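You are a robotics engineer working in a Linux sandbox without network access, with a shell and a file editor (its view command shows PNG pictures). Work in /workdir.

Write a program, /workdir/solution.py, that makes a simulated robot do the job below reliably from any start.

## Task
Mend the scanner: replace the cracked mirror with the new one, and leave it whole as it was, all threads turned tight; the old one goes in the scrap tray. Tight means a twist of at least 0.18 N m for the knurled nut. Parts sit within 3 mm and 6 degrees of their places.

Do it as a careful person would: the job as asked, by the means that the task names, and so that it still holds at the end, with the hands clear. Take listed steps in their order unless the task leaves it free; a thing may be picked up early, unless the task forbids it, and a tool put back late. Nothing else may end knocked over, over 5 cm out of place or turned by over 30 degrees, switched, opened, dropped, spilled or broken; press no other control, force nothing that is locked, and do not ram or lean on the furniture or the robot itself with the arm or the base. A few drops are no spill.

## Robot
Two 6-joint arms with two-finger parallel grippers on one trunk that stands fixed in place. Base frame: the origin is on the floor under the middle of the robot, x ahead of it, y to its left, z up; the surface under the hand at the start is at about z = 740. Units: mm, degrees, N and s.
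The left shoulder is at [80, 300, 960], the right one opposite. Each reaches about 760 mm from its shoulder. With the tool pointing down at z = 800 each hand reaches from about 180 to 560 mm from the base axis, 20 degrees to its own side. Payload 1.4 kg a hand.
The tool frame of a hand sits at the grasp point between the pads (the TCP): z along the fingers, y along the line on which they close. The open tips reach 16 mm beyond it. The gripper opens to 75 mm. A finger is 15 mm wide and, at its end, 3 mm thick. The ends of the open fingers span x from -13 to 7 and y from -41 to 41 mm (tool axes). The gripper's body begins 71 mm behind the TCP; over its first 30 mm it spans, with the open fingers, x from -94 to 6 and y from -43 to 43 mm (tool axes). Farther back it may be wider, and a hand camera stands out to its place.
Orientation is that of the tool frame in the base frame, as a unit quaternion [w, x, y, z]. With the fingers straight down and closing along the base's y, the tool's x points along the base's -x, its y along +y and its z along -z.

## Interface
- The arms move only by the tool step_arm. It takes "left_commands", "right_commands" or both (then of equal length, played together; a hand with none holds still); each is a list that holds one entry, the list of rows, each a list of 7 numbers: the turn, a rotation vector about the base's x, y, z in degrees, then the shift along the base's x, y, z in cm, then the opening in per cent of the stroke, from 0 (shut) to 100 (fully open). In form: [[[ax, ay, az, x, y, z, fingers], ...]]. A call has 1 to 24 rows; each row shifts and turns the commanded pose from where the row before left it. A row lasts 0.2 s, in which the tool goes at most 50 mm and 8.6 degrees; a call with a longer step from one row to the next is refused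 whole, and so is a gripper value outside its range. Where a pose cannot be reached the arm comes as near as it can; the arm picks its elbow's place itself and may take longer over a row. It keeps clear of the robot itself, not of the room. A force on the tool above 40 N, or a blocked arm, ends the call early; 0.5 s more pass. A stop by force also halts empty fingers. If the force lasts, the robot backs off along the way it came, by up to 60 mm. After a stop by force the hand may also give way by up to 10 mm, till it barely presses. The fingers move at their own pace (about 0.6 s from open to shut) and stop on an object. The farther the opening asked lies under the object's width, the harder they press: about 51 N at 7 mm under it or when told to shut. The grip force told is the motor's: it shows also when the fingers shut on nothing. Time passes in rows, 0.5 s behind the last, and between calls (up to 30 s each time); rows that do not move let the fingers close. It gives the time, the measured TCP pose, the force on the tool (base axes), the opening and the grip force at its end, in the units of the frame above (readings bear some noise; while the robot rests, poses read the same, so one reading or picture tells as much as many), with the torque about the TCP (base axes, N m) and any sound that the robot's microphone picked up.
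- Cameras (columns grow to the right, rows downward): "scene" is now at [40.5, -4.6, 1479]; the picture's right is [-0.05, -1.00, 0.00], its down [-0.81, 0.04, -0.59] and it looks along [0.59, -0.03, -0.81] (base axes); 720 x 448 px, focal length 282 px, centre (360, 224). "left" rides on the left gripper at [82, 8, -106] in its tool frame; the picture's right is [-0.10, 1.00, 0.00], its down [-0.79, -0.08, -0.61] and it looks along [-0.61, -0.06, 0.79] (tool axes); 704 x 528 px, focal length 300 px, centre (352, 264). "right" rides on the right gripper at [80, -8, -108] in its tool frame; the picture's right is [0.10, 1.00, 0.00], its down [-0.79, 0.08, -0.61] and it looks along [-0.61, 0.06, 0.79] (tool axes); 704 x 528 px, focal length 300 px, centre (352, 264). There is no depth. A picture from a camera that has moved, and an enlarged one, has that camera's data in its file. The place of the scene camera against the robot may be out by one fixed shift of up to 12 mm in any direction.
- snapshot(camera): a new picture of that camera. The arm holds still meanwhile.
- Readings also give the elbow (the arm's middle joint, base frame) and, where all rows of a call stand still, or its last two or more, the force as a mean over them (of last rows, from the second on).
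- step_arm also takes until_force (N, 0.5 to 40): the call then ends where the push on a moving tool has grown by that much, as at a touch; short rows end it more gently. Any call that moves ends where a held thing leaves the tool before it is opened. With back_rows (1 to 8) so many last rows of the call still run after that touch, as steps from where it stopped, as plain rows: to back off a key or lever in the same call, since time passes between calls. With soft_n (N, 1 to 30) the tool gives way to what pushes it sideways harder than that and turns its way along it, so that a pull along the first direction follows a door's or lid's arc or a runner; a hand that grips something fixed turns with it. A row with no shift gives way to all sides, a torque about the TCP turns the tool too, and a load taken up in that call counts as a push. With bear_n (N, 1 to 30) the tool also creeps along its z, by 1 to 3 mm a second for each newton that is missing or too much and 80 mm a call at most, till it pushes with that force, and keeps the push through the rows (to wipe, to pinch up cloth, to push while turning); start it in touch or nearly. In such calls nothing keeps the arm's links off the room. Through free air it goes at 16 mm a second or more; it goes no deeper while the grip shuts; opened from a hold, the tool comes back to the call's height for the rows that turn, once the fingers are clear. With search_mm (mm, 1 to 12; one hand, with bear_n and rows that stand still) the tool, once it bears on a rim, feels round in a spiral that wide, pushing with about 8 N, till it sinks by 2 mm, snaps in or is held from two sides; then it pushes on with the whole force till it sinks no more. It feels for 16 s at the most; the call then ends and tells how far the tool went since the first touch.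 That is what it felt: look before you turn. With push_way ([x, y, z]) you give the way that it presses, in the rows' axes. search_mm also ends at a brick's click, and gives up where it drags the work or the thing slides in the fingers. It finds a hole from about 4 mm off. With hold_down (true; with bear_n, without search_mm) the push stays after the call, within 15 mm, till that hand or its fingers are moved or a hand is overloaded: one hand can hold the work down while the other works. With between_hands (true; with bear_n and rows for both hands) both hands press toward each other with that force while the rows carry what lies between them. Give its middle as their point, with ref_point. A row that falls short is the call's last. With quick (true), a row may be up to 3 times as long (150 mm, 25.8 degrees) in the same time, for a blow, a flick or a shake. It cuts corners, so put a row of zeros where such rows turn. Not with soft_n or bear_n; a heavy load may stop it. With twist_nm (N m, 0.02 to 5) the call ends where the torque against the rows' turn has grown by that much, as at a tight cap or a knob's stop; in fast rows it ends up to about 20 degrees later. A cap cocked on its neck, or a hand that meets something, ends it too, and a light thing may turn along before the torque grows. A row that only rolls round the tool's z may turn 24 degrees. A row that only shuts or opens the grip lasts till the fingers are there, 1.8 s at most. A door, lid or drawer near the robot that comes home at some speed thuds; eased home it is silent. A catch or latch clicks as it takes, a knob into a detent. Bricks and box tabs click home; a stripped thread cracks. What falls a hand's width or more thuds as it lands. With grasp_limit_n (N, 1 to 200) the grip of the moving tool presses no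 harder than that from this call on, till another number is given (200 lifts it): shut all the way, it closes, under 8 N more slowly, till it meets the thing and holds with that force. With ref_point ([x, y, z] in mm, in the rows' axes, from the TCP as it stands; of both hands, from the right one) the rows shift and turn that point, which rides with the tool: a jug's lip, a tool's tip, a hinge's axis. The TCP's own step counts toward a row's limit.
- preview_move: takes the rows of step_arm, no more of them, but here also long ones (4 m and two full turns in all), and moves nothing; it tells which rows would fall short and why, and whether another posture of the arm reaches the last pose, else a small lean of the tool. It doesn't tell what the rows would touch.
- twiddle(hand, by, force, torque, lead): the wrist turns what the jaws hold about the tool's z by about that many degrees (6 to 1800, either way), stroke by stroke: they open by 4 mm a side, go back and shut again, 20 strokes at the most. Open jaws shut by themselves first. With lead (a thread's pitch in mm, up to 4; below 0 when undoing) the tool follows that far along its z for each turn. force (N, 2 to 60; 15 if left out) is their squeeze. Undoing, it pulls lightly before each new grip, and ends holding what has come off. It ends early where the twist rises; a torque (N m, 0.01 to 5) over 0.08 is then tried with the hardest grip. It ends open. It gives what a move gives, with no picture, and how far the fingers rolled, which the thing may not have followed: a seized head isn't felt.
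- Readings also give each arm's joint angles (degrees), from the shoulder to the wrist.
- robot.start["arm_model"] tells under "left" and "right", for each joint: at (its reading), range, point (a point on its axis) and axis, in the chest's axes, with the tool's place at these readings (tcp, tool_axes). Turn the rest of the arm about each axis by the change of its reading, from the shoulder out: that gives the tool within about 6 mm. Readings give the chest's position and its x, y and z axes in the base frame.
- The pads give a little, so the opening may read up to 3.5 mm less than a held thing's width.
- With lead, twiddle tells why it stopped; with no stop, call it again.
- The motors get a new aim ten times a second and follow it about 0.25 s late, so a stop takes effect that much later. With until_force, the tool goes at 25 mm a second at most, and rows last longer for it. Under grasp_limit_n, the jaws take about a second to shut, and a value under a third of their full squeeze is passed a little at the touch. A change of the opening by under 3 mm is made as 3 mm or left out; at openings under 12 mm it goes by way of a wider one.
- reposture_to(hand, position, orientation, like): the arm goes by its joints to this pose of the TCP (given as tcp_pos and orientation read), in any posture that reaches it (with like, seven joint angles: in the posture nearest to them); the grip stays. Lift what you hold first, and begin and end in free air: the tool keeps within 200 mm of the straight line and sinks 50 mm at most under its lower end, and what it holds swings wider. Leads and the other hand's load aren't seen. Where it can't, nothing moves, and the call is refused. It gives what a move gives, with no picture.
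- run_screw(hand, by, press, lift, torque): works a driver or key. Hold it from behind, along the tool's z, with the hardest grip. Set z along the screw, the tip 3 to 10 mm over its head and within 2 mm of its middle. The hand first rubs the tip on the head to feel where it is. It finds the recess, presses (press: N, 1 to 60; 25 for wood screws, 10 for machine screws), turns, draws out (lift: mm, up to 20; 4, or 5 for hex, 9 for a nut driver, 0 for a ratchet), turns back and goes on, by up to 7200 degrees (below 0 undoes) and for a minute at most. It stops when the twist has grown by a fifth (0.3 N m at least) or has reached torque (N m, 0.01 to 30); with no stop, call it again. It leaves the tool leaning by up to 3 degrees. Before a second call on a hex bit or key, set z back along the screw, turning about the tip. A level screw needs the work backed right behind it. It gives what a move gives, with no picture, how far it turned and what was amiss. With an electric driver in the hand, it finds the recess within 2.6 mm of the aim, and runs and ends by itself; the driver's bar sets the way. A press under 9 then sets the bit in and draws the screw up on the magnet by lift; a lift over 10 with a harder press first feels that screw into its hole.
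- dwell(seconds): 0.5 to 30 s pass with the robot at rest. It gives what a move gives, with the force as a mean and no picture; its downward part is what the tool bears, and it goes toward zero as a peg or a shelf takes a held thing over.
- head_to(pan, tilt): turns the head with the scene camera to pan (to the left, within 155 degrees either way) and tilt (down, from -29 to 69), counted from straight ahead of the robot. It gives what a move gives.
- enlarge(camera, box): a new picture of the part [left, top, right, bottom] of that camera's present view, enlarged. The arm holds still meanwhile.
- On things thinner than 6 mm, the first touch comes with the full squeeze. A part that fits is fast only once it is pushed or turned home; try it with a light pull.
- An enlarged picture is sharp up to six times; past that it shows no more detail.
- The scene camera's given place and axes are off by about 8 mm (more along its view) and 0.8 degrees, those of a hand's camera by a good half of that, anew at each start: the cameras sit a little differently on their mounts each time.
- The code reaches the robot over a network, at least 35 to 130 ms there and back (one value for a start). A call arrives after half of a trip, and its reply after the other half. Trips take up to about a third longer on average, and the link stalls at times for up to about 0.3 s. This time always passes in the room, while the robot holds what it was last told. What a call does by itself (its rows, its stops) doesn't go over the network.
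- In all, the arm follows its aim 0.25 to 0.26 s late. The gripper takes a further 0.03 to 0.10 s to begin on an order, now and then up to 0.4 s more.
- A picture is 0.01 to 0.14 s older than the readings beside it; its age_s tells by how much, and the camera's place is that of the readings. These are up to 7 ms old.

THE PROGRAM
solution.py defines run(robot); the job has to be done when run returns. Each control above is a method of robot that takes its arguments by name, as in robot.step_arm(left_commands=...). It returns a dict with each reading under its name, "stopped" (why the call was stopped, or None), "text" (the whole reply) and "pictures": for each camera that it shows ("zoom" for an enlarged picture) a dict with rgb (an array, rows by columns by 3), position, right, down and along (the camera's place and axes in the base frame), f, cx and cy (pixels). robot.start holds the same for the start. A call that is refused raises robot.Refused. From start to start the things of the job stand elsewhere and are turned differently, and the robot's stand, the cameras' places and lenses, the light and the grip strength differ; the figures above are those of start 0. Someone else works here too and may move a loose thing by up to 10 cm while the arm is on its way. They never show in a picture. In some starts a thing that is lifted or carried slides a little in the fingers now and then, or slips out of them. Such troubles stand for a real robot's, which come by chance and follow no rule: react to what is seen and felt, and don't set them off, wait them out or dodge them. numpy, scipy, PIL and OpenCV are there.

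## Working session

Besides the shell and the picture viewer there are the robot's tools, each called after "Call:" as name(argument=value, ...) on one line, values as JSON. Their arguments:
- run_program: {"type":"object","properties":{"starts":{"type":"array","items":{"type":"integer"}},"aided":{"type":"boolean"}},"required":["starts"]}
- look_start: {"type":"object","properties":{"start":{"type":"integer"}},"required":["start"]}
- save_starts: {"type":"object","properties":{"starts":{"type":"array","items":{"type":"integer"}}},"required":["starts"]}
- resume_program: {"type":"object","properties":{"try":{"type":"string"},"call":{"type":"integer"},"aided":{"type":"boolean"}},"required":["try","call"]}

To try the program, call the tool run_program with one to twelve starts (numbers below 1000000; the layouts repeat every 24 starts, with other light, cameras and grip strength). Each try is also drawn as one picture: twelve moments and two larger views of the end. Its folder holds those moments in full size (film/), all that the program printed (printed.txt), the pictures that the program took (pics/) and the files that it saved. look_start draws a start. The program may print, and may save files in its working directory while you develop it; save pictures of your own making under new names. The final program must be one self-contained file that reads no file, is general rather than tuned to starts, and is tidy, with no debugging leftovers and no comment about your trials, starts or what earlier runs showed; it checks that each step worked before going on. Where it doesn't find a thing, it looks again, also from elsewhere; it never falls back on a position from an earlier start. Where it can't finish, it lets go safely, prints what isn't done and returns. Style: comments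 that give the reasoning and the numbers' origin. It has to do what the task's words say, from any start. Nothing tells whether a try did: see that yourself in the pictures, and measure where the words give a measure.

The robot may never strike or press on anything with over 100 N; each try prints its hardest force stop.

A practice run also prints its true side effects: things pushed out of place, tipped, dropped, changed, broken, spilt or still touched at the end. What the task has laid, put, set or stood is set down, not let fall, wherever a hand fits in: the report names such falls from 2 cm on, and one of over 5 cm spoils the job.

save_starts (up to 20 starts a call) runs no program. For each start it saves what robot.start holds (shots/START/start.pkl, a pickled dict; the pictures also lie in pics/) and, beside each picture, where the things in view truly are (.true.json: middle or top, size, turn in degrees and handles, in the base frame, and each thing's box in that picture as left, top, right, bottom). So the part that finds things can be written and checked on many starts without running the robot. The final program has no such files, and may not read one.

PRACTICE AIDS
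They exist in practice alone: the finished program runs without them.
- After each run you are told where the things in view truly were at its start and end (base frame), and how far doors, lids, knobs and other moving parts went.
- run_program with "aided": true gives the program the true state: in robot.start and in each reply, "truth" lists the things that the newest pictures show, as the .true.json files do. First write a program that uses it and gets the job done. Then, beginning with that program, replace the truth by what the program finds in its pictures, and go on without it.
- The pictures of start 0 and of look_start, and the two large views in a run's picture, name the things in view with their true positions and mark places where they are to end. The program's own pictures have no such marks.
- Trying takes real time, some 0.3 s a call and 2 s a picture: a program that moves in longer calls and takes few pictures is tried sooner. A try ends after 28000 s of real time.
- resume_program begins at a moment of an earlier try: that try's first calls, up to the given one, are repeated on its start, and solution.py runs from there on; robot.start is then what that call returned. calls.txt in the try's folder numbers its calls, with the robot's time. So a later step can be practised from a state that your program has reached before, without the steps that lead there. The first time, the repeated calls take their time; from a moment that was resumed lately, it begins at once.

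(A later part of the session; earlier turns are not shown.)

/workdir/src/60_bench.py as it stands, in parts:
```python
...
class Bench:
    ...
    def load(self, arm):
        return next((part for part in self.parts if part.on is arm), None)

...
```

```bash
cd /workdir && cat src/60_bench.py src/50_planning.py
```

```text
# ---------------------------------------------------------------- the things, and keeping track of them

class Part:
    """A loose thing. T is its pose in the frame of what it is on: "table" (the world), "scanner"
    or an arm. It is held 'pinch' above its foot, where it is 'width' across; on its way into its
    seat it meets the first guide 'guide' above it. 'turns' are the yaws at which it looks alike.
    'rests' are the other ways in which it can lie (tilt, spin); it is then held 'waist' up its axis."""

    def __init__(self, name, model, blocks, turns=YAWS, width=0, pinch=0, seat=(0, 0, 0), guide=0, rests=(), waist=0):
        self.name, self.seat, self.guide, self.rests, self.waist = name, pose(seat), guide, [(0, 0), *rests], waist
        self.on, self.T = "scanner", self.seat
        self.astray = False   # it has fallen, or wasn't found where it belongs
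        self.standing = model, blocks, turns, width, pinch
        self.lay(0, 0)

    def lay(self, tilt, spin):
        """A part that has fallen over is dealt with as an upright thing of another shape: spun about
        its axis and tipped about y, with the place where it is held over the origin."""
        self.model, self.blocks, self.turns, self.width, self.pinch = self.standing
        self.points, self.lie, self.tipped = np.vstack([solid.points for solid in self.model]), np.eye(4), tilt > 0
        if self.tipped:
            # On its back, the laser head offers only the rim of its plate.
            waist, self.width = (4, 59.4) if self.model is HEAD and tilt == 180 else (self.waist, self.width)
            lie = pose(R=rot([0, tilt, 0]) @ rot([0, 0, spin])) @ pose((0, 0, -waist))
            self.pinch = -apply(lie, self.points)[:, 2].min()
            self.lie, self.turns = raised(lie, self.pinch), self.turns if tilt == 180 else (0,)
            self.model = [Solid(apply(self.lie, solid.points), solid.colour, solid.traced) for solid in self.model]
            self.points = apply(self.lie, self.points)
        self.height, self.radius = self.points[:, 2].max(), norm(self.points[:, :2], axis=1).max()
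        if self.tipped:
            self.blocks = [block(self.height, self.radius)]

    def lay_at(self, T):
        """Take it as lying on the table with its standing shape at T."""
        tilt, yaw, spin = tilt_of(T), *np.degrees(np.arctan2([T[1, 2], T[2, 1]], [T[0, 2], -T[2, 0]]))
        if not 7 < tilt < 160:
            tilt, yaw, spin = 180 * (tilt > 90), yaw_of(T), 0
        self.lay(tilt, spin)
        self.on, self.T = "table", upright(*(T @ inv(self.lie))[:3, 3], yaw)

    def surroundings(self, rim):
        r = self.radius + rim
        return box((-r, r), (-r, r), (-3, self.height + 3))

    def yaws_to_search(self):
        """Yaws that turn its outline by a few millimetres each, up to where it looks alike again."""
        return range(0, 360 // len(self.turns), 20 if self.radius < 30 else 10)

    def yaw_spread(self, degrees):
        """How far a fit may turn it. A picture can't tell a round part's yaw, so that is kept as reckoned."""
        return degrees if len(self.turns) <= 2 else 0.05

    def grip(self, T, yaw, lean):
        """The tool pose that holds it at T, with the fingertips 2 mm above its foot at least."""
        G = pinching(apply(T, (0, 0, self.pinch)), yaw_of(T) + yaw, lean)
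        return raised(G, max(0, T[2, 3] + 2 - apply(G, FINGER)[:, 2].min()))

    def clear_of(self, G, share=1.0):
        """A grip drawn back clear of it: straight up, or along the fingers, which a tipped part may overhang."""
        return G @ pose((0, 0, -60 * share)) if self.tipped else raised(G, (self.height - self.pinch + 22) * share)


BODY_BLOCKS = ([block(0, hx=67.5, hy=42.5), block(4.7, 32.6), block(18, 4)]
               + [block(top, r, x) for top, r in ((52, 5), (74, 3)) for x in (-POST, POST)])
# The share of an outline that a picture must bear out; clutter bears out up to half of one by chance.
# Less will do to confirm a part where it is expected, as the knurl and the clear window show only two thirds.
FOUND, CONFIRMED = 0.62, 0.52


class Bench:
    """What is known of the table, and the ways of looking at it."""

    def __init__(self, robot):
        self.robot, self.survey = robot, Survey()
        self.arms = [Arm(robot, side, self.survey) for side in ("right", "left")]
        self.busy = self.arms[0]   # the arm that is over the table; the other waits aside
        # Grips lie low enough for the pads' ends and high enough for the fingers to clear the scanner.
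        # The rests follow from the shapes. Window and shield are alike at both ends.
        self.nuts = [Part("nut", NUT, [block(15, 13.4)], width=26.6, pinch=12, seat=(x, 0, 60), guide=14,
                          rests=[(180, 0), (90, 0), (36, 0)], waist=9.8) for x in (POST, -POST)]
        plate = [block(8, 29.7), block(8, 21, hx=26), block(8, 11.7, hx=POST)]
        self.head = Part("laser head", HEAD, plate + [block(32, 16)], turns=(0, 180), width=32, pinch=20,
                         seat=(0, 0, 52), guide=22, rests=[(180, 0), (122, 80), (122, 100)], waist=25)
        self.window = Part("window", WINDOW, [block(52, 28)], width=56, pinch=36, guide=18, rests=[(90, 0)], waist=26)
        self.shield = Part("light shield", SHIELD, [block(18, 23.5)], width=47, pinch=16, guide=48,
                           rests=[(90, 0)], waist=9)
        self.old, self.new = (Part(name, MIRROR, [block(3, 19.5), block(48, 15)], turns=(0,), width=30, pinch=16,
                                   guide=18, rests=[(138, 90)] + [(98, spin) for spin in range(0, 360, 45)], waist=19)
                              for name in ("cracked mirror", "new mirror"))
        walls = [block(30, 1.5, x, hy=54) for x in (-64, 64)] + [block(30, 1.5, y=y, hx=64) for y in (-54, 54)]
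        self.tray = Part("scrap tray", TRAY, walls, turns=(0, 180))
        self.parts = []    # those that have been found
        self.strangers, self.map = np.zeros((0, 7)), None

    def place(self, part):
        if part.on == "table":
            return part.T
        return (self.survey.body() if part.on == "scanner" else part.on.tool) @ part.T

    def load(self, arm):
        return next((part for part in self.parts if part.on is arm), None)

    def holds(self, arm, part):
        """The pads give, so the opening reads a millimetre or two under the width of what they hold."""
        return abs(arm.width - part.width + 1) < 3

    def besides(self, part):
        """The other parts, as far as it is known where they are."""
        return [other for other in self.parts if other is not part and not other.astray]

    def blocks(self, without=None, floor=TABLE):
        """All obstacles but one part, the table first."""
        standing = [part for part in self.besides(without) if part.on not in self.arms]
        return np.vstack([block(floor, 5000), self.strangers, blocks_at(BODY_BLOCKS, self.survey.body())]
                         + [blocks_at(part.blocks, self.place(part)) for part in standing])

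    def scenery(self, arm, parts, body=True):
        """The solids that may hide a thing from that arm's camera, with their poses in its frame."""
        things = [(TRAY_WALLS if part is self.tray else part.model, self.place(part)) for part in parts]
        things += [(hand_solids(arm.width, 1.5), arm.tool)] + [(BODY, self.survey.body())] * body
        to_camera = inv(arm.camera)
        return [(solid, to_camera @ T) for model, T in things for solid in model]

    # ---- moving about

    def hang(self, arm):
        """How far the fingers or their load reach below the tool. A tipped load is turned on the
        way, and a part that is astray may lie on top of the scanner."""
        part = self.load(arm)
        if part is None:
            return 18.0 + 15 * any(other.astray for other in self.parts)
        points = apply(self.place(part), part.points) - arm.tool[:3, 3]
        return max(18.0, norm(points, axis=1).max() if part.tipped else -points[:, 2].min())

    def go(self, arm, *poses, **options):
        if not arm.move(*poses, **options):
            raise Trouble(f"the {arm.side} hand was stopped: {arm.reply['stopped'] or 'out of reach'}")

    def travel(self, arm, goal):
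        """Straight up, and across to over 'goal'."""
        poses = route(arm, goal, self.blocks(), self.hang(arm))
        if poses is None:
            raise Trouble(f"the {arm.side} hand finds no free way")
        if poses[0][2, 3] - arm.tool[2, 3] > 5:
            self.go(arm, poses[0], mm=20)
        self.go(arm, *poses[1:], over(goal, self.hang(arm)), mm=35, degrees=8)

    def stand_aside(self, arm):
        """Beside the trunk, where the arm hides nothing from the head and meets no other arm."""
        way = 65 * arm.sign
        self.travel(arm, tool_pose([*apply(upright(*arm.base, way), (260, 0, 0))[:2], 990], way, 0))

    def viewpoints(self, arm, p, turns=(0, 45, -45, 85, -85)):
        """Travel to poses that point the fingers at p from different sides, yielding at each."""
        blocks = self.blocks()
        for turn in turns:
            for back, lean in product(range(130, 340, 30), (15, 25, 35, 45)):
                T = tool_pose(p, bearing(arm, p) + turn, lean) @ pose((0, 0, -back))
                if T[2, 3] > SAFE + self.hang(arm) and arm_room(arm, T) > 1 and hand_room(T, 75, blocks) > 3:
                    self.travel(arm, T)
                    yield
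                    break

    def employ(self, arm):
        """Hand the table over to that arm. On its first turn it finds its camera's mount and then
        the errors of its joints, by looking at the scanner from several sides."""
        if self.busy is not arm:
            self.stand_aside(self.busy)
        self.busy = arm
        if arm.views < 3:
            arm.opening = 75
            for _ in self.viewpoints(arm, apply(self.survey.body(), (0, 0, 14)), (0, 45, 85, 20, -45, -85, -20)):
                if (arm.calibrated or arm.calibrate()) and self.sight_body(arm, arm.views == 0):
                    arm.views += 1
        if arm.views < 3:
            raise Trouble(f"the {arm.side} hand doesn't see the scanner")

    # ---- looking

    def overview(self):
        """Find the scanner, the tray and the new mirror by their colours in the head's picture."""
        for arm in self.arms:
            self.stand_aside(arm)
        self.parts = self.nuts + [self.head, self.window, self.shield, self.old]
        for pan in (-10, -35, 15):
            self.robot.head_to(pan=pan, tilt=53)
            told = Picture(self.robot.snapshot(camera="scene")["pictures"]["scene"]).told
            picture = enlarged(self.robot, "scene", apply(inv(told), box((250, 760), (-680, 420), (TABLE,))))
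            seen = self.spot_body(TableMap(picture, told), told)
            if seen is not None:
                break
        else:
            raise Trouble("the scanner is nowhere to be seen")
        self.survey.x[:3] = [*seen[:2, 3], yaw_of(seen)]
        self.chart(TableMap(picture, told), [(self.stack(), seen)])
        self.employ(max(self.arms, key=self.fitness))
        # The hand has now measured the scanner too, which puts the head's picture right.
        self.map = TableMap(picture, self.survey.body() @ inv(seen) @ told)
        self.chart(self.map, [(self.stack(), self.survey.body())])
        for part, hue, height in ((self.tray, "red", 10), (self.new, "blue", 15)):
            self.discover(part, hue, height)

    def stack(self):
        """Points of the whole scanner, in its own frame."""
        on_top = [apply(part.seat, part.points) for part in self.nuts + [self.head]]
        return np.vstack([solid.points for solid in BODY] + on_top)

    def chart(self, table, things):
        """Note as obstacles all that the map shows besides these things, the tray and the new mirror."""
        known = [table.shadow(apply(T, points), 15) for points, T in things]
        for hue, part, height in (("red", self.tray, 10), ("blue", self.new, 15)):
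            known += [table.shadow(part.surroundings(0) + [*xy, TABLE], 15) for xy in table.patches(hue, height)[:1]]
        self.strangers = table.strangers(np.any(known, 0))

    def spot_body(self, table, told):
        """The scanner's pose as the head's camera sees it: a yellow patch that has the body's outline."""
        for xy in table.patches("yellow", 45):
            guess = inv(told) @ upright(*xy, DECK)
            picture = enlarged(self.robot, "scene", apply(guess, box((-100, 100), (-100, 100), (-50, 90))))
            found = search(picture, self.body_outline(picture, []), guess, [10] * 3 + [1, 1, 10], 49,
                           range(0, 180, 10), (-15, 0, 15))
            if found.share > 0.5:
                return levelled(told @ found.T)
        return None

    def discover(self, part, hue, height):
        """Go and see the patches of a part's hue: those in the head's picture, then any that the
        hand's camera shows from round the scanner."""
        def confirmed(table):
            for xy in table.patches(hue, height):
                part.on, part.T = "table", upright(*xy, TABLE)
                if self.find(self.busy, part, True):
                    self.parts.append(part)
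                    return True
            return False

        if confirmed(self.map):
            return
        for offset in ((120, 0), (60, -180), (60, 200), (-80, 0)):
            for _ in self.viewpoints(self.busy, self.survey.body()[:3, 3] + [*offset, 0], (60, -60)):
                if confirmed(TableMap(self.busy.picture(), self.busy.camera)):
                    return
        raise Trouble(f"the {part.name} is nowhere to be seen")

    def fitness(self, arm):
        """The shorter of the strokes with which that arm can turn the two nuts."""
        return min(high - low for _, low, high in (self.sweep(arm, nut) for nut in self.nuts))

    def sweep(self, arm, nut):
        p = apply(self.survey.body() @ nut.seat, (0, 0, nut.pinch))
        return widest_sweep(arm, p, nut.width + PLAY, self.blocks(nut))

    def body_outline(self, picture, others):
        """From over the far nut the body is nearly out of view. The laser head then stands in for it,
        though it has a millimetre of play on the studs."""
        def edges_at(T):
            def seated(but=None):
                return [(solid, T @ part.T) for part in self.besides(but) if part.on == "scanner"
                        for solid in part.model]

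            edges = body_edges(picture, BODY, T, others + seated())
            if len(edges[0]) < 60 and self.head.on == "scanner":
                hiding = others + seated(self.head) + [(solid, T) for solid in BODY]
                more = visible_edges(picture, HEAD, T @ self.head.T, hiding)
                edges = [np.vstack(pair) for pair in zip(edges, more)]
            return edges

        return edges_at

    def fit_body(self, arm, lost=False):
        """The scanner's Fit in that arm's camera, or None. If it isn't where it was, search the whole view."""
< truncated lines 274-312 >
        def test(T):
            p = (camera @ T)[None, :3, 3]
            inside = (distances(p, walls)[0] < 0.4 * part.width) & (walls[:, 2] > p[0, 2] + 15)
            return not inside.any() and all(norm(p - q) > 22 for q in taken)

        return test

    def sight(self, arm, part, lost=False):
        """Measure a part that stands on the table, from where the hand is. Whoever moves it, moves
        it by 100 mm at most."""
        def attempt(reach, turns):
            tilt = 0.3 if not part.tipped and part.T[2, 3] < TABLE + 15 else 3
            spread = [4, 4, 2, tilt, tilt, part.yaw_spread(10)]
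            found = search(*self.view(arm, part, part.T, reach), inv(arm.camera) @ part.T, spread,
                           reach, turns, allowed=self.vacant(part, arm.camera))
            T = levelled(arm.camera @ found.T)
            expected = part.tipped or norm(gap(part.T, T)[:3]) < 5
            if found.share < (CONFIRMED if expected else FOUND) or found.count < 25:
                return False
            part.T = T
            return True

        if not lost and attempt(10, (0,)):
            return True
        return attempt(120, part.yaws_to_search()) and attempt(10, part.yaws_to_search())

    def examine(self, part, p, reach, lifts=(0,)):
        """Look round p from three sides for a part, however it lies. The best fit of each rest in each
        view is put to all views. Gives, the best first: a score of the points for and against, the
        share of the outline that two views bear out, and the pose of the part's standing shape."""
        part.lay(0, 0)
        views = [(*self.view(self.busy, part, pose(p), reach + 10), self.busy.camera)
                 for _ in islice(self.viewpoints(self.busy, p), 3)]
        guesses = []
        for rest, (picture, edges_at, camera) in product(part.rests, views * (len(views) > 1)):
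            part.lay(*rest)
            found = search(picture, edges_at, inv(camera) @ pose(p), [4, 4, 3, 4, 4, 10], reach,
                           part.yaws_to_search(), lifts, allowed=self.vacant(part, camera))
            fits = [fit(*view[:2], inv(view[2]) @ camera @ found.T, [2] * 6, (4, 3, 3)) for view in views]
            score = sum(one.count * (2 - 0.8 / one.share) for one in fits if one.count > 10)
            share = sorted(one.share * (one.count > 10) for one in fits)[-2]
            guesses.append((score, share, camera @ found.T @ part.lie))
        return sorted(guesses, key=lambda guess: -guess[0])

    def uncover(self, part, p, reach, lifts):
        """From afar a small part shows where it is but not how it lies, so each likely place gets a
        close look. A score of 50 there takes some 30 agreeing points in each view."""
        visited = []
        for _, share, T in self.examine(part, p, reach, lifts):
            part.lay_at(T)
            if share > 0.35 and len(visited) < 2 and all(norm(part.T[:3, 3] - q) > 20 for q in visited):
                visited.append(part.T[:3, 3])
                for score, share, T in self.examine(part, visited[-1], 15)[:1]:
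                    if score > 50 and share > 0.5:
                        part.lay_at(T)
                        return True
        return False

    def hunt(self, part):
        """Search for a part that has fallen, outward from where it was last known: at all heights on
        the scanner, and on the table in tiles that overlap."""
        last, part.astray = self.place(part)[:3, 3] * [1, 1, 0], True
        table = self.map.place(np.argwhere(self.map.room() > 20))
        areas = [(p, 120, (0,)) for p in last + grid((800, 200), (800, 200), (0, 1)) + [0, 0, TABLE]
                 if norm(table - p, axis=1).min() < 100]
        areas.append((self.survey.body()[:3, 3], 75, range(0, 85, 12)))
        for p, reach, lifts in sorted(areas, key=lambda area: norm((area[0] - last)[:2])):
            arm = min(self.arms, key=lambda arm: norm((p - arm.base)[:2]) - 200 * (arm is self.busy))
            if norm((p - arm.base)[:2]) < 750:
                with suppress(Trouble):   # a place that the hand can't get to mustn't end the search
                    self.employ(arm)
                    if self.uncover(part, p, reach, lifts):
                        break
        else:
            part.T = pose(last)
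            raise Lost(f"the {part.name} is nowhere to be seen")
        part.astray, T = False, inv(self.survey.body()) @ part.T
        if not part.tipped and norm((T - part.seat)[:2, 3]) < 4 and T[2, 3] > part.seat[2, 3] - 4:
            part.on, part.T = "scanner", upright(*part.seat[:2, 3], max(T[2, 3], part.seat[2, 3]), yaw_of(T))
        for other in self.besides(part):   # it may have pushed its neighbours
            if other.on == part.on == "table" and norm((other.T - part.T)[:2, 3]) < other.radius + part.radius + 20:
                self.find(self.busy, other)

    def find(self, arm, part, lost=False):
        """Look at a part on the table, or at the scanner for a part on it, from one side after another."""
        for _ in self.viewpoints(arm, apply(self.place(part), (0, 0, part.height / 2))):
            if self.sight(arm, part, lost) if part.on == "table" else self.sight_body(arm):
                return True
        return False

    def sight_seated(self, arm, part, spread, turns=(0,), lifts=(0,)):
        """The pose of a part on the scanner in the scanner's frame, or None. To be called right
        after sight_body, so that the errors of the arm cancel."""
        found = search(*self.view(arm, part, self.place(part), 8), inv(arm.camera) @ self.place(part),
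                       spread, 0, turns, lifts)
        seen = found.share > CONFIRMED and found.count > 20
        return inv(self.survey.body()) @ arm.camera @ found.T if seen else None

    def sight_held(self, arm, part):
        """Measure how a part sits between the pads. It can slide along them and tip about the line
        on which they close, but hardly otherwise. The fingers' opening already shows that it is
        there, so a poorer fit will do than elsewhere. Tells if it was seen."""
        if not self.holds(arm, part):
            raise Trouble(f"the {part.name} isn't in the fingers")
        up = part.T[:3, 2] * [1, 0, 1] / norm(part.T[:3, 2] * [1, 0, 1])
        pads = pose(PINCH, np.c_[np.cross([0, 1, 0], up), [0, 1, 0], up])
        inner = inv(pads) @ part.T
        picture, edges_at = self.view(arm, part, self.place(part), 10)

        def attempt(*ranges):
            spread = [2, 0.7, 2, 0.7, 1.5, part.yaw_spread(1)]   # seen sideways, a mirror's yaw errs by more
            return search(picture, lambda T: edges_at(T @ inner), inv(arm.mount) @ pads, spread, *ranges, axis=1)

        found, slid = attempt(2), attempt(12, range(-18, 19, 3))
        if slid.merit > found.merit + 0.05:
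            found = slid
        if found.share < CONFIRMED:
            slid = attempt(24, range(-60, 61, 4))
            found = slid if slid.merit > found.merit + 0.1 else found
        seen = found.share > CONFIRMED - 0.1
        if seen:
            part.T = arm.mount @ found.T @ inner
        return seen


# ---------------------------------------------------------------- planning grips and paths

def block(top, r=0.0, x=0.0, y=0.0, hx=0.0, hy=0.0):
    """An obstacle seen from above: a rectangle of half sizes hx, hy, grown by r, that reaches up to
    'top'. The hand always comes from above, so what lies under an overhang doesn't matter."""
    return [x, y, top, 0.0, hx, hy, r]


def blocks_at(blocks, T):
    blocks = np.array(blocks, float)
    blocks[:, :3] = apply(upright(*T[:3, 3], yaw_of(T)), blocks[:, :3])
    blocks[:, 3] += np.radians(yaw_of(T))
    return blocks


def distances(points, blocks):
    """Level and upward distance of each point from each block."""
    x, y, top, yaw, hx, hy, r = blocks.T
    dx, dy, c, s = points[:, :1] - x, points[:, 1:2] - y, np.cos(yaw), np.sin(yaw)
    level = np.hypot(np.maximum(abs(dx * c + dy * s) - hx, 0), np.maximum(abs(dy * c - dx * s) - hy, 0)) - r
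    return np.maximum(level, 0), np.maximum(points[:, 2:] - top, 0)


def finger_points():
    """Points round a finger's cross-sections, closer together than a stud is thick."""
    points = []
    for z in np.r_[15.5:-48:-4, -52:-72:-9]:
        back = np.interp(-z, [-15.5, -7.1, 32.4, 71], [4, -11.6, -47, -84])
        thick = np.interp(-z, [-15.5, 12.7, 31, 71], [3, 7.6, 15, 26])
        xs, ys = np.linspace(back, 6, 2 + int((6 - back) / 5)), np.linspace(0, thick, 2 + int(thick / 5))
        points += [box(xs, (0, thick), (z,)), box((back, 6), ys, (z,))]
    return np.unique(np.vstack(points), axis=0)


FINGER_POINTS = finger_points()
# The gripper's body, the motor behind it, and the camera with its bracket.
HAND_POINTS = np.vstack([box(np.linspace(-94, 6, 9), np.linspace(-58, 58, 9), (-71,)),
                         box((-94, -44, 6), (-58, 0, 58), (-86, -101)),
                         turned([(40, z) for z in (-125, -150, -175, -200)], -44, n=10),
                         box((66, 86, 106), (-26, 0, 26), (-96, -120, -144)),
                         box((25, 45), (-14, 14), (-112, -140))])


# The trunk, seen from above. The robot refuses to bring a hand within 130 mm of it.
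TRUNK = np.array([block(920, hx=40, hy=360)])


def fingers(width):
    half = FINGER_POINTS + [0, width / 2, 0]
    return np.vstack([half, half * [1, -1, 1]])


def hand_room(T, width, blocks):
    """How freely the hand stands, where 1 is enough: 3 mm beside and 1.5 mm under the fingers, and
    10 mm round the rest of it, which a tilt of the hand moves farther."""
    level, up = distances(apply(T, fingers(width)), blocks)
    return min(np.hypot(level / 3, up / 1.5).min(), np.hypot(*distances(apply(T, HAND_POINTS), blocks)).min() / 10)


def bearing(arm, p):
    return np.degrees(np.arctan2(p[1] - arm.base[1], p[0] - arm.base[0]))


def arm_room(arm, T):
    """As hand_room, for the joints: 1 is 4 degrees from the nearest limit. A joint meets its hard
    stop by its true angle, so its offset counts too, with half as much again for its play."""
    angles = posture(arm.base, arm.reading_for(T, 1))[0]
    offsets = arm.survey.x[arm.survey.block[arm.side][:6]]
    trunk = np.hypot(*distances(apply(T, HAND_POINTS), TRUNK)).min()
    return (min(joint_room(angles), joint_room(angles + 1.5 * offsets), (trunk - 110) / 5) - arm.margin) / 4


PINCH = np.array([-1.5, 0.0, 8.0])   # the middle of the pads' wedge-shaped ends, in the tool frame
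LEANS = range(10, 46, 5)             # a leant hand reaches farther; past 45 its camera meets the table
YAWS = range(0, 360, 10)
PLAY = 12.0                          # how much wider than a part the fingers open to pass it
SAFE = 886.0                         # over the scanner's top (870), wherever it may have been moved to


def pinching(p, yaw, lean):
    """The tool pose that has the pads' ends at p."""
    return tool_pose(p, yaw, lean) @ pose(-PINCH)


def over(T, hang):
    """T raised till what hangs that far below it is at the safe height."""
    return raised(T, max(0, SAFE + hang - T[2, 3]))


def way_room(arm, part, G):
    """The joints' least room at a grip and on the ways to it, with and without the part."""
    return min(arm_room(arm, T) for T in (G, over(G, part.radius + 10), part.clear_of(G), over(part.clear_of(G), 33)))


def grip_merits(arms, part, T, blocks):
    """How well each arm holds a part at T, by lean and by the hand's yaw against the part's: over
    0 where there is room enough, and best with a slight lean and an unrolled wrist."""
    p = T[:3, 3]
    merits = np.full((len(arms), len(LEANS), len(YAWS)), -9.0)
    for (i, arm), (j, lean), (k, yaw) in product(*map(enumerate, (arms, LEANS, YAWS))):
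        roll = abs(wrap(yaw_of(T) + yaw - bearing(arm, p)))
        if roll < 115 and norm(p[:2] - arm.base[:2]) < 700:
            G = part.grip(T, yaw, lean)
            room = min(arm_room(arm, G), arm_room(arm, over(G, part.pinch + 8)))
            if room > 0:
                room = min(room, hand_room(G, part.width + PLAY, blocks), 1.6)
            merits[i, j, k] = room - 1 + (room >= 1) * (0.5 - abs(lean - 15) / 120 - roll / 600)
    return merits


def common_grip(here, there, turns):
    """The best grip that serves at both ends, for a goal that may be turned by any of 'turns'.
    The lean is the same at both, so the part stays upright. Gives merit, arm, lean, yaw, turn."""
    both = np.array([np.minimum(here, np.roll(there, -turn // 10, 2)) for turn in turns])
    both[0] += 0.15 * (both[0] > 0)   # rather the way round that it was
    n, i, j, k = np.unravel_index(both.argmax(), both.shape)
    return both.max(), i, LEANS[j], YAWS[k], turns[n]


def widest_sweep(arm, p, width, blocks):
    """The lean and the ends of the longest stroke with which a hand can turn a nut pinched at p."""
    best = (0, 0, 0, 0)
    for lean in LEANS:
        first = None
        for yaw in bearing(arm, p) + np.arange(-100, 101, 10):
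            G = pinching(p, yaw, lean)
            if min(arm_room(arm, G), arm_room(arm, over(G, 20))) < 1 or hand_room(G, width, blocks) < 1:
                first = None
                continue
            first = yaw if first is None else first
            best = max(best, ((yaw - first) * (1 - abs(lean - 15) / 100), lean, first, yaw))
    return best[1:]


def crossing(arm, start, goal, height, extra_lean):
    """Poses from over 'start' to over 'goal', swung round the arm's base no lower than 'height'.
    The hand's yaw is counted from the arm's bearing, so the wrist never rolls through its stop."""
    ends = []
    for T in (start, goal):
        turn = bearing(arm, T[:3, 3])
        ends.append([turn, norm(T[:2, 3] - arm.base[:2]), max(T[2, 3], height), wrap(yaw_of(T) - turn), lean_of(T)])
    first, last = np.array(ends)
    n = 1 + int(max(norm(goal[:2, 3] - start[:2, 3]) / 30, abs(last - first)[3:].max() / 7.5))
    poses = [raised(start, first[2] - start[2, 3])]
    for s in np.arange(1, n) / n:
        turn, reach, z, yaw, lean = first + (last - first) * s
        x, y = arm.base[:2] + reach * np.array([np.cos(np.radians(turn)), np.sin(np.radians(turn))])
        poses.append(tool_pose((x, y, z), turn + yaw, lean + extra_lean * np.sin(np.pi * s)))
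    return poses + [raised(goal, last[2] - goal[2, 3])]


def route(arm, goal, blocks, hang):
    """The lowest free crossing to over 'goal' that keeps the fingers or their load at a safe height.
    An arm that is already at a limit may stay as near to it on its way out."""
    least = min(0, arm_room(arm, arm.tool) - 0.2)
    for height, extra_lean in product(np.arange(SAFE + hang, 1030, 15), (0, 12, 24)):
        poses = crossing(arm, arm.tool, goal, height, extra_lean)
        if all(arm_room(arm, T) > least and hand_room(T, arm.opening, blocks) > 1 for T in poses[1:-1]):
            return poses
    return None
```

```bash
cd /workdir && awk '$2>520 && $2<700' runs/049_start168/calls.txt | cut -c1-200; ls runs/049_start168/pics | wc -l; ls runs/049_start168/pics | head -100 | tr '\n' ' '; cat dev/mont.py
```

```text
248 527.6 s step_arm
249 528.7 s dwell
250 528.8 s enlarge
251 531.5 s step_arm
252 532.5 s dwell
253 532.6 s enlarge
254 536.8 s step_arm
255 537.9 s dwell
256 537.9 s enlarge
257 571.5 s step_arm
258 572.6 s dwell
259 572.7 s enlarge
260 575.4 s step_arm
261 576.5 s dwell
262 576.6 s enlarge
263 580.7 s step_arm
264 581.8 s dwell
265 581.9 s enlarge
266 615.9 s step_arm
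267 616.9 s dwell
268 617.0 s enlarge
269 620.0 s step_arm
270 621.0 s dwell
271 621.1 s enlarge
272 625.5 s step_arm
273 626.5 s dwell
274 626.6 s enlarge
275 660.6 s step_arm
276 661.8 s dwell
277 661.9 s enlarge
278 664.8 s step_arm
279 665.9 s dwell
280 665.9 s enlarge
281 670.3 s step_arm
282 671.4 s dwell
283 671.5 s enlarge
372
000_left.json 000_left.png 000_right.json 000_right.png 000_scene.json 000_scene.png 005_scene.json 005_scene.png 006_zoom.json 006_zoom.png 007_zoom.json 007_zoom.png 011_zoom.json 011_zoom.png 012_right.json 012_right.png 013_zoom.json 013_zoom.png 017_zoom.json 017_zoom.png 021_zoom.json 021_zoom.png 025_zoom.json 025_zoom.png 028_zoom.json 028_zoom.png 032_zoom.json 032_zoom.png 036_zoom.json 036_zoom.png 039_zoom.json 039_zoom.png 040_zoom.json 040_zoom.png 044_zoom.json 044_zoom.png 045_zoom.json 045_zoom.png 049_zoom.json 049_zoom.png 053_zoom.json 053_zoom.png 062_zoom.json 062_zoom.png 063_zoom.json 063_zoom.png 078_zoom.json 078_zoom.png 079_zoom.json 079_zoom.png 095_zoom.json 095_zoom.png 096_zoom.json 096_zoom.png 111_zoom.json 111_zoom.png 112_zoom.json 112_zoom.png 126_zoom.json 126_zoom.png 127_zoom.json 127_zoom.png 133_zoom.json 133_zoom.png 136_zoom.json 136_zoom.png 139_zoom.json 139_zoom.png 147_zoom.json 147_zoom.png 150_zoom.json 150_zoom.png 155_zoom.json 155_zoom.png 156_right.json 156_right.png 164_zoom.json 164_zoom.png 169_zoom.json 169_zoom.png 172_zoom.json 172_zoom.png 182_zoom.json 182_zoom.png 183_zoom.json 183_zoom.png 198_zoom.json 198_zoom.png 199_zoom.json 199_zoom.png 212_zoom.json 212_zoom.png 213_zoom.json 213_zoom.png 229_zoom.json 229_zoom.png 230_zoom.json 230_zoom.png 243_zoom.json 243_zoom.png import sys, numpy as np
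from PIL import Image, ImageDraw
def mont(files,cols,scale=1.0,gain=1.5,out='/tmp/a.png'):
    ims=[Image.open(f).convert('RGB') if isinstance(f,str) else Image.fromarray(f) for f in files]
    W=int(max(i.size[0] for i in ims)*scale); H=int(max(i.size[1] for i in ims)*scale)
    rows=(len(ims)+cols-1)//cols
    o=Image.new('RGB',(cols*W,rows*H))
    for k,i in enumerate(ims):
        i=i.resize((int(i.size[0]*scale),int(i.size[1]*scale)),Image.LANCZOS)
        i=Image.fromarray((255*np.clip(np.array(i)/255.,0,1)**(1/gain)).astype('uint8'))
        if isinstance(files[k],str): ImageDraw.Draw(i).text((3,3),files[k].split('/')[-1],fill=(255,255,0))
        o.paste(i,((k%cols)*W,(k//cols)*H))
    o.save(out)
if __name__=='__main__':
    mont(sys.argv[3:],int(sys.argv[1]),float(sys.argv[2]))
```

```bash
cd /workdir && awk '$2>400 && $2<480' runs/049_start168/calls.txt | cut -c1-200 | tr '\n' ';'; echo; python3 - <<'E'
import json,glob,numpy as np
fs=sorted(glob.glob('runs/049_start168/pics/*.json'))
for f in fs:
    n=int(f.split('/')[-1].split('_')[0])
    if 125<n<290:
        d=json.load(open(f))
        print(f.split('/')[-1], d.get('t',''), np.round(d['position']), np.round(d['along'],2))
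print(d.keys())
E
```

```text
190 400.2 s step_arm;191 401.4 s step_arm;192 405.9 s step_arm;193 410.3 s step_arm;194 411.3 s dwell;195 411.4 s enlarge;196 411.8 s enlarge;197 413.3 s step_arm;198 414.5 s step_arm;199 419.0 s step_arm;200 423.4 s step_arm;201 424.6 s step_arm;202 425.8 s step_arm;203 430.2 s step_arm;204 434.6 s step_arm;205 439.0 s step_arm;206 443.5 s step_arm;207 444.6 s dwell;208 444.6 s enlarge;209 445.0 s enlarge;210 447.2 s step_arm;211 448.0 s step_arm;212 452.1 s step_arm;213 453.1 s dwell;214 453.2 s enlarge;215 457.2 s step_arm;216 458.3 s dwell;217 458.3 s enlarge;218 459.4 s step_arm;219 460.5 s dwell;220 460.6 s enlarge;221 462.5 s step_arm;222 463.3 s step_arm;223 464.5 s step_arm;224 465.7 s step_arm;225 466.9 s step_arm;226 468.2 s step_arm;227 469.9 s step_arm;228 470.9 s dwell;229 471.0 s enlarge;230 473.1 s step_arm;231 474.3 s dwell;232 474.4 s enlarge;233 475.6 s step_arm;234 477.6 s step_arm;235 478.6 s dwell;
126_zoom.json  [ 486. -120.  951.] [ 0.08 -0.82 -0.57]
127_zoom.json  [ 486. -120.  951.] [ 0.08 -0.82 -0.57]
133_zoom.json  [ 361. -262. 1070.] [ 0.79  0.16 -0.6 ]
136_zoom.json  [ 389. -258.  992.] [ 0.79  0.15 -0.6 ]
139_zoom.json  [ 390. -257.  978.] [ 0.78  0.15 -0.6 ]
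147_zoom.json  [ 391. -255.  964.] [ 0.79  0.15 -0.6 ]
150_zoom.json  [ 390. -258.  979.] [ 0.79  0.15 -0.6 ]
155_zoom.json  [ 347. -225.  990.] [ 0.67  0.43 -0.6 ]
156_right.json  [ 347. -225.  990.] [ 0.67  0.43 -0.6 ]
164_zoom.json  [ 347. -228.  863.] [ 0.67  0.44 -0.59]
169_zoom.json  [ 370. -336. 1063.] [ 0.8  -0.01 -0.6 ]
172_zoom.json  [ 526. -229.  985.] [-0.12 -0.81 -0.58]
182_zoom.json  [ 525. -227.  947.] [-0.12 -0.81 -0.57]
183_zoom.json  [ 525. -227.  947.] [-0.12 -0.81 -0.57]
198_zoom.json  [ 525. -230.  950.] [-0.11 -0.81 -0.58]
199_zoom.json  [ 525. -230.  950.] [-0.11 -0.81 -0.58]
212_zoom.json  [ 523. -233.  949.] [-0.1  -0.8  -0.59]
213_zoom.json  [ 523. -233.  949.] [-0.1  -0.8  -0.59]
229_zoom.json  [ 524. -234.  952.] [-0.11 -0.8  -0.59]
230_zoom.json  [ 524. -234.  952.] [-0.11 -0.8  -0.59]
243_zoom.json  [ 524. -233.  953.] [-0.11 -0.8  -0.58]
244_zoom.json  [ 524. -233.  953.] [-0.11 -0.8  -0.58]
250_zoom.json  [ 371. -336. 1069.] [ 0.8  -0.02 -0.6 ]
253_zoom.json  [ 401. -361.  991.] [ 0.78  0.14 -0.6 ]
256_zoom.json  [ 402. -361.  981.] [ 0.78  0.15 -0.6 ]
266_zoom.json  [ 402. -361.  964.] [ 0.78  0.15 -0.61]
269_zoom.json  [ 403. -362.  980.] [ 0.79  0.15 -0.6 ]
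278_zoom.json  [ 315. -386. 1009.] [ 0.78 -0.17 -0.6 ]
281_zoom.json  [ 335. -504. 1012.] [ 0.67  0.41 -0.62]
284_zoom.json  [ 383. -292. 1005.] [ 0.45 -0.68 -0.58]
288_zoom.json  [ 357. -300. 1023.] [ 0.8   0.07 -0.6 ]
dict_keys(['position', 'right', 'down', 'along', 'f', 'cx', 'cy', 'age_s'])
```

```bash
cd /workdir && P=runs/049_start168/pics; python3 dev/mont.py 3 0.6 $P/150_zoom.png $P/156_right.png $P/266_zoom.png $P/269_zoom.png $P/278_zoom.png $P/281_zoom.png; grep -h "" runs/04[0-9]_start*/printed.txt | grep -c "left the tool"; grep "left the tool" runs/04[0-9]_start*/printed.txt | cut -c1-170; ls -d runs/04[0-9]_start* | wc -l
```

```text
12
runs/040_start124/printed.txt:While trying to take a nut off: the right hand was stopped: stopped in row 11 (right hand): the held thing left the tool; the commanded pose
runs/041_start14/printed.txt:While trying to take the laser head off: the right hand was stopped: stopped in row 8 (right hand): the held thing left the tool; the command
runs/041_start14/printed.txt:While trying to fit the laser head: the right hand was stopped: stopped in row 9 (right hand): the held thing left the tool; the commanded po
runs/041_start16/printed.txt:While trying to fit the laser head: the right hand was stopped: stopped in row 9 (right hand): the held thing left the tool; the commanded po
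runs/041_start17/printed.txt:While trying to put a nut on and turn it tight: the right hand was stopped: stopped in row 8 (right hand): the held thing left the tool; the 
runs/045_start134/printed.txt:While trying to take a nut off: the right hand was stopped: stopped in row 7 (right hand): the held thing left the tool; the commanded pose 
runs/047_start143/printed.txt:While trying to take a nut off: the right hand was stopped: stopped in row 6 (right hand): the held thing left the tool; the commanded pose 
runs/048_start157/printed.txt:While trying to put a nut on and turn it tight: the right hand was stopped: stopped in row 6 (right hand): the held thing left the tool; the
runs/048_start167/printed.txt:While trying to put a nut on and turn it tight: the right hand was stopped: stopped in row 9 (right hand): the held thing left the tool; the
runs/049_start168/printed.txt:While trying to take a nut off: the right hand was stopped: stopped in row 7 (right hand): the held thing left the tool; the commanded pose 
runs/049_start176/printed.txt:While trying to take a nut off: the right hand was stopped: stopped in row 11 (right hand): the held thing left the tool; the commanded pose
runs/049_start177/printed.txt:While trying to fit the laser head: the right hand was stopped: stopped in row 7 (right hand): the held thing left the tool; the commanded p
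86
```

View /tmp/a.png

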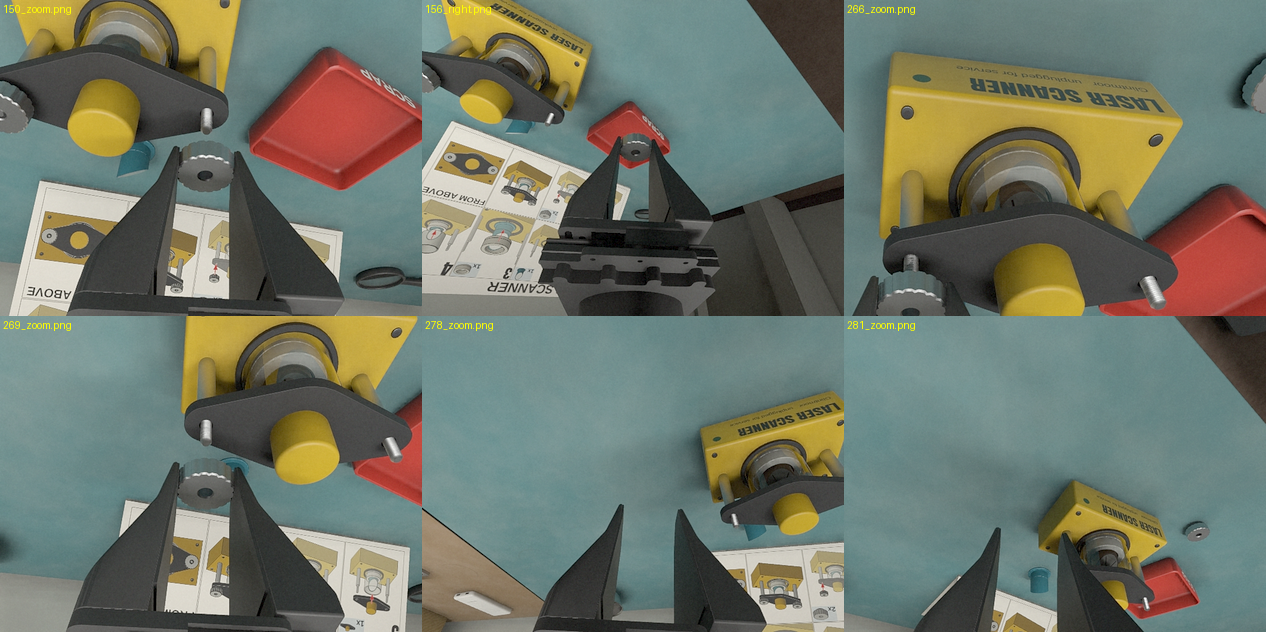

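```bash
cd /workdir && python3 - <<'E'
import json,glob,numpy as np
fs=sorted(glob.glob('runs/049_start176/pics/*.json'))
out=[]
for f in fs:
    n=int(f.split('/')[-1].split('_')[0])
    if 110<n<460:
        d=json.load(open(f))
        out.append(f"{n}:{np.round(d['position']).astype(int).tolist()}")
print(' '.join(out))
E
awk '$2>215 && $2<520 {printf "%s:%s:%s ", $1,$2,substr($4,1,2)}' runs/049_start176/calls.txt
```

```text
115:[370, 18, 955] 116:[370, 18, 955] 132:[368, 16, 954] 133:[368, 16, 954] 138:[302, -159, 1071] 142:[381, -175, 1000] 145:[383, -173, 993] 153:[382, -173, 976] 157:[382, -174, 992] 166:[244, -150, 1010] 170:[352, -203, 1013] 173:[203, -39, 1005] 177:[183, -176, 1035] 180:[301, -204, 1011] 183:[116, -66, 1061] 187:[180, -173, 1043] 191:[232, -226, 821] 203:[243, -182, 786] 209:[328, -129, 1050] 210:[328, -129, 1050] 222:[207, -234, 1010] 225:[298, -308, 1013] 228:[191, -117, 1006] 232:[195, -236, 1009] 235:[290, -311, 1015] 238:[171, -120, 1035] 243:[340, -207, 934] 251:[321, -170, 894] 255:[298, -126, 1017] 257:[298, -126, 1017] 261:[318, -147, 1027] 262:[318, -147, 1027] 272:[216, -239, 1011] 275:[306, -314, 1014] 278:[206, -121, 1006] 282:[209, -232, 1008] 285:[302, -305, 1012] 288:[193, -117, 1005] 291:[208, -231, 1013] 294:[384, -181, 1066] 297:[449, -37, 986] 307:[448, -36, 949] 308:[448, -36, 949] 320:[449, -36, 949] 321:[449, -36, 949] 335:[447, -37, 952] 336:[447, -37, 952] 347:[448, -36, 952] 348:[448, -36, 952] 362:[448, -36, 951] 363:[448, -36, 951] 374:[448, -36, 953] 375:[448, -36, 953] 380:[386, -180, 1069] 383:[472, -227, 993] 386:[474, -227, 985] 393:[474, -226, 968] 396:[474, -226, 983] 400:[342, -217, 988] 401:[342, -217, 988] 409:[343, -219, 860] 413:[341, -171, 1065] 416:[372, -156, 988] 419:[370, -155, 982] 427:[370, -157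, 959] 431:[370, -155, 982] 435:[238, -99, 999] 436:[238, -99, 999] 444:[239, -100, 881] 448:[343, -170, 1024] 451:[362, -139, 989] 454:[361, -138, 950]
91:215.2:dw 92:215.3:en 93:215.5:en 94:217.1:st 95:218.3:st 96:222.7:st 97:227.2:st 98:228.4:st 99:232.9:st 100:237.3:st 101:238.5:st 102:239.8:st 103:244.5:st 104:248.7:st 105:249.8:dw 106:249.9:en 107:250.2:en 108:252.2:st 109:253.0:st 110:257.0:st 111:258.2:dw 112:258.3:en 113:262.2:st 114:263.4:dw 115:263.4:en 116:264.4:st 117:265.5:dw 118:265.7:en 119:267.1:st 120:268.7:st 121:269.6:st 122:270.8:st 123:272.2:st 124:273.8:st 125:274.9:dw 126:275.1:en 127:277.1:st 128:278.2:dw 129:278.4:en 130:279.7:st 131:282.8:st 132:283.9:dw 133:285.3:st 134:286.1:st 135:287.0:st 136:290.1:st 137:291.2:dw 138:291.3:en 139:294.0:st 140:295.1:dw 141:295.2:en 142:299.4:st 143:300.5:dw 144:300.6:en 145:333.2:st 146:334.3:dw 147:334.4:en 148:337.2:st 149:338.3:dw 150:338.4:en 151:342.7:st 152:343.8:dw 153:343.9:en 154:352.6:st 155:353.7:dw 156:353.9:en 157:361.5:st 158:363.8:st 159:364.9:dw 160:365.0:en 161:366.4:st 162:367.7:st 163:370.1:st 164:371.1:st 165:372.3:st 166:373.6:st 167:374.8:st 168:375.7:st 169:377.4:st 170:378.5:dw 171:378.6:en 172:386.8:st 173:392.2:st 174:393.4:st 175:394.6:dw 176:394.7:en 177:395.2:sn 178:398.1:st 179:398.9:st 180:401.8:st 181:403.6:st 182:405.1:st 183:407.5:st 184:409.8:st 185:415.2:st 186:416.5:st 187:417.6:dw 188:417.7:en 189:420.4:st 190:421.5:dw 191:421.6:en 192:425.8:st 193:426.9:dw 194:427.0:en 195:459.6:st 196:460.7:dw 197:460.8:en 198:463.8:st 199:464.9:dw 200:465.0:en 201:469.3:st 202:470.4:dw 203:470.5:en 204:482.4:st 205:484.4:st 206:485.5:dw 207:485.7:en 208:487.1:st 209:488.3:st 210:490.5:st 211:491.6:st 212:493.1:st 213:494.7:st 214:495.8:dw 215:495.9:en 216:506.5:st 217:508.7:st 218:509.9:dw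 219:510.0:en 220:510.5:sn 221:511.8:dw 
```

```bash
cd /workdir && P=runs/049_start176/pics; python3 dev/mont.py 4 0.45 $P/{157,183,191,203,209}_zoom.png $P/210_right.png $P/{222,243,251,255,261,282}_zoom.png
```

```text
(no output)
```

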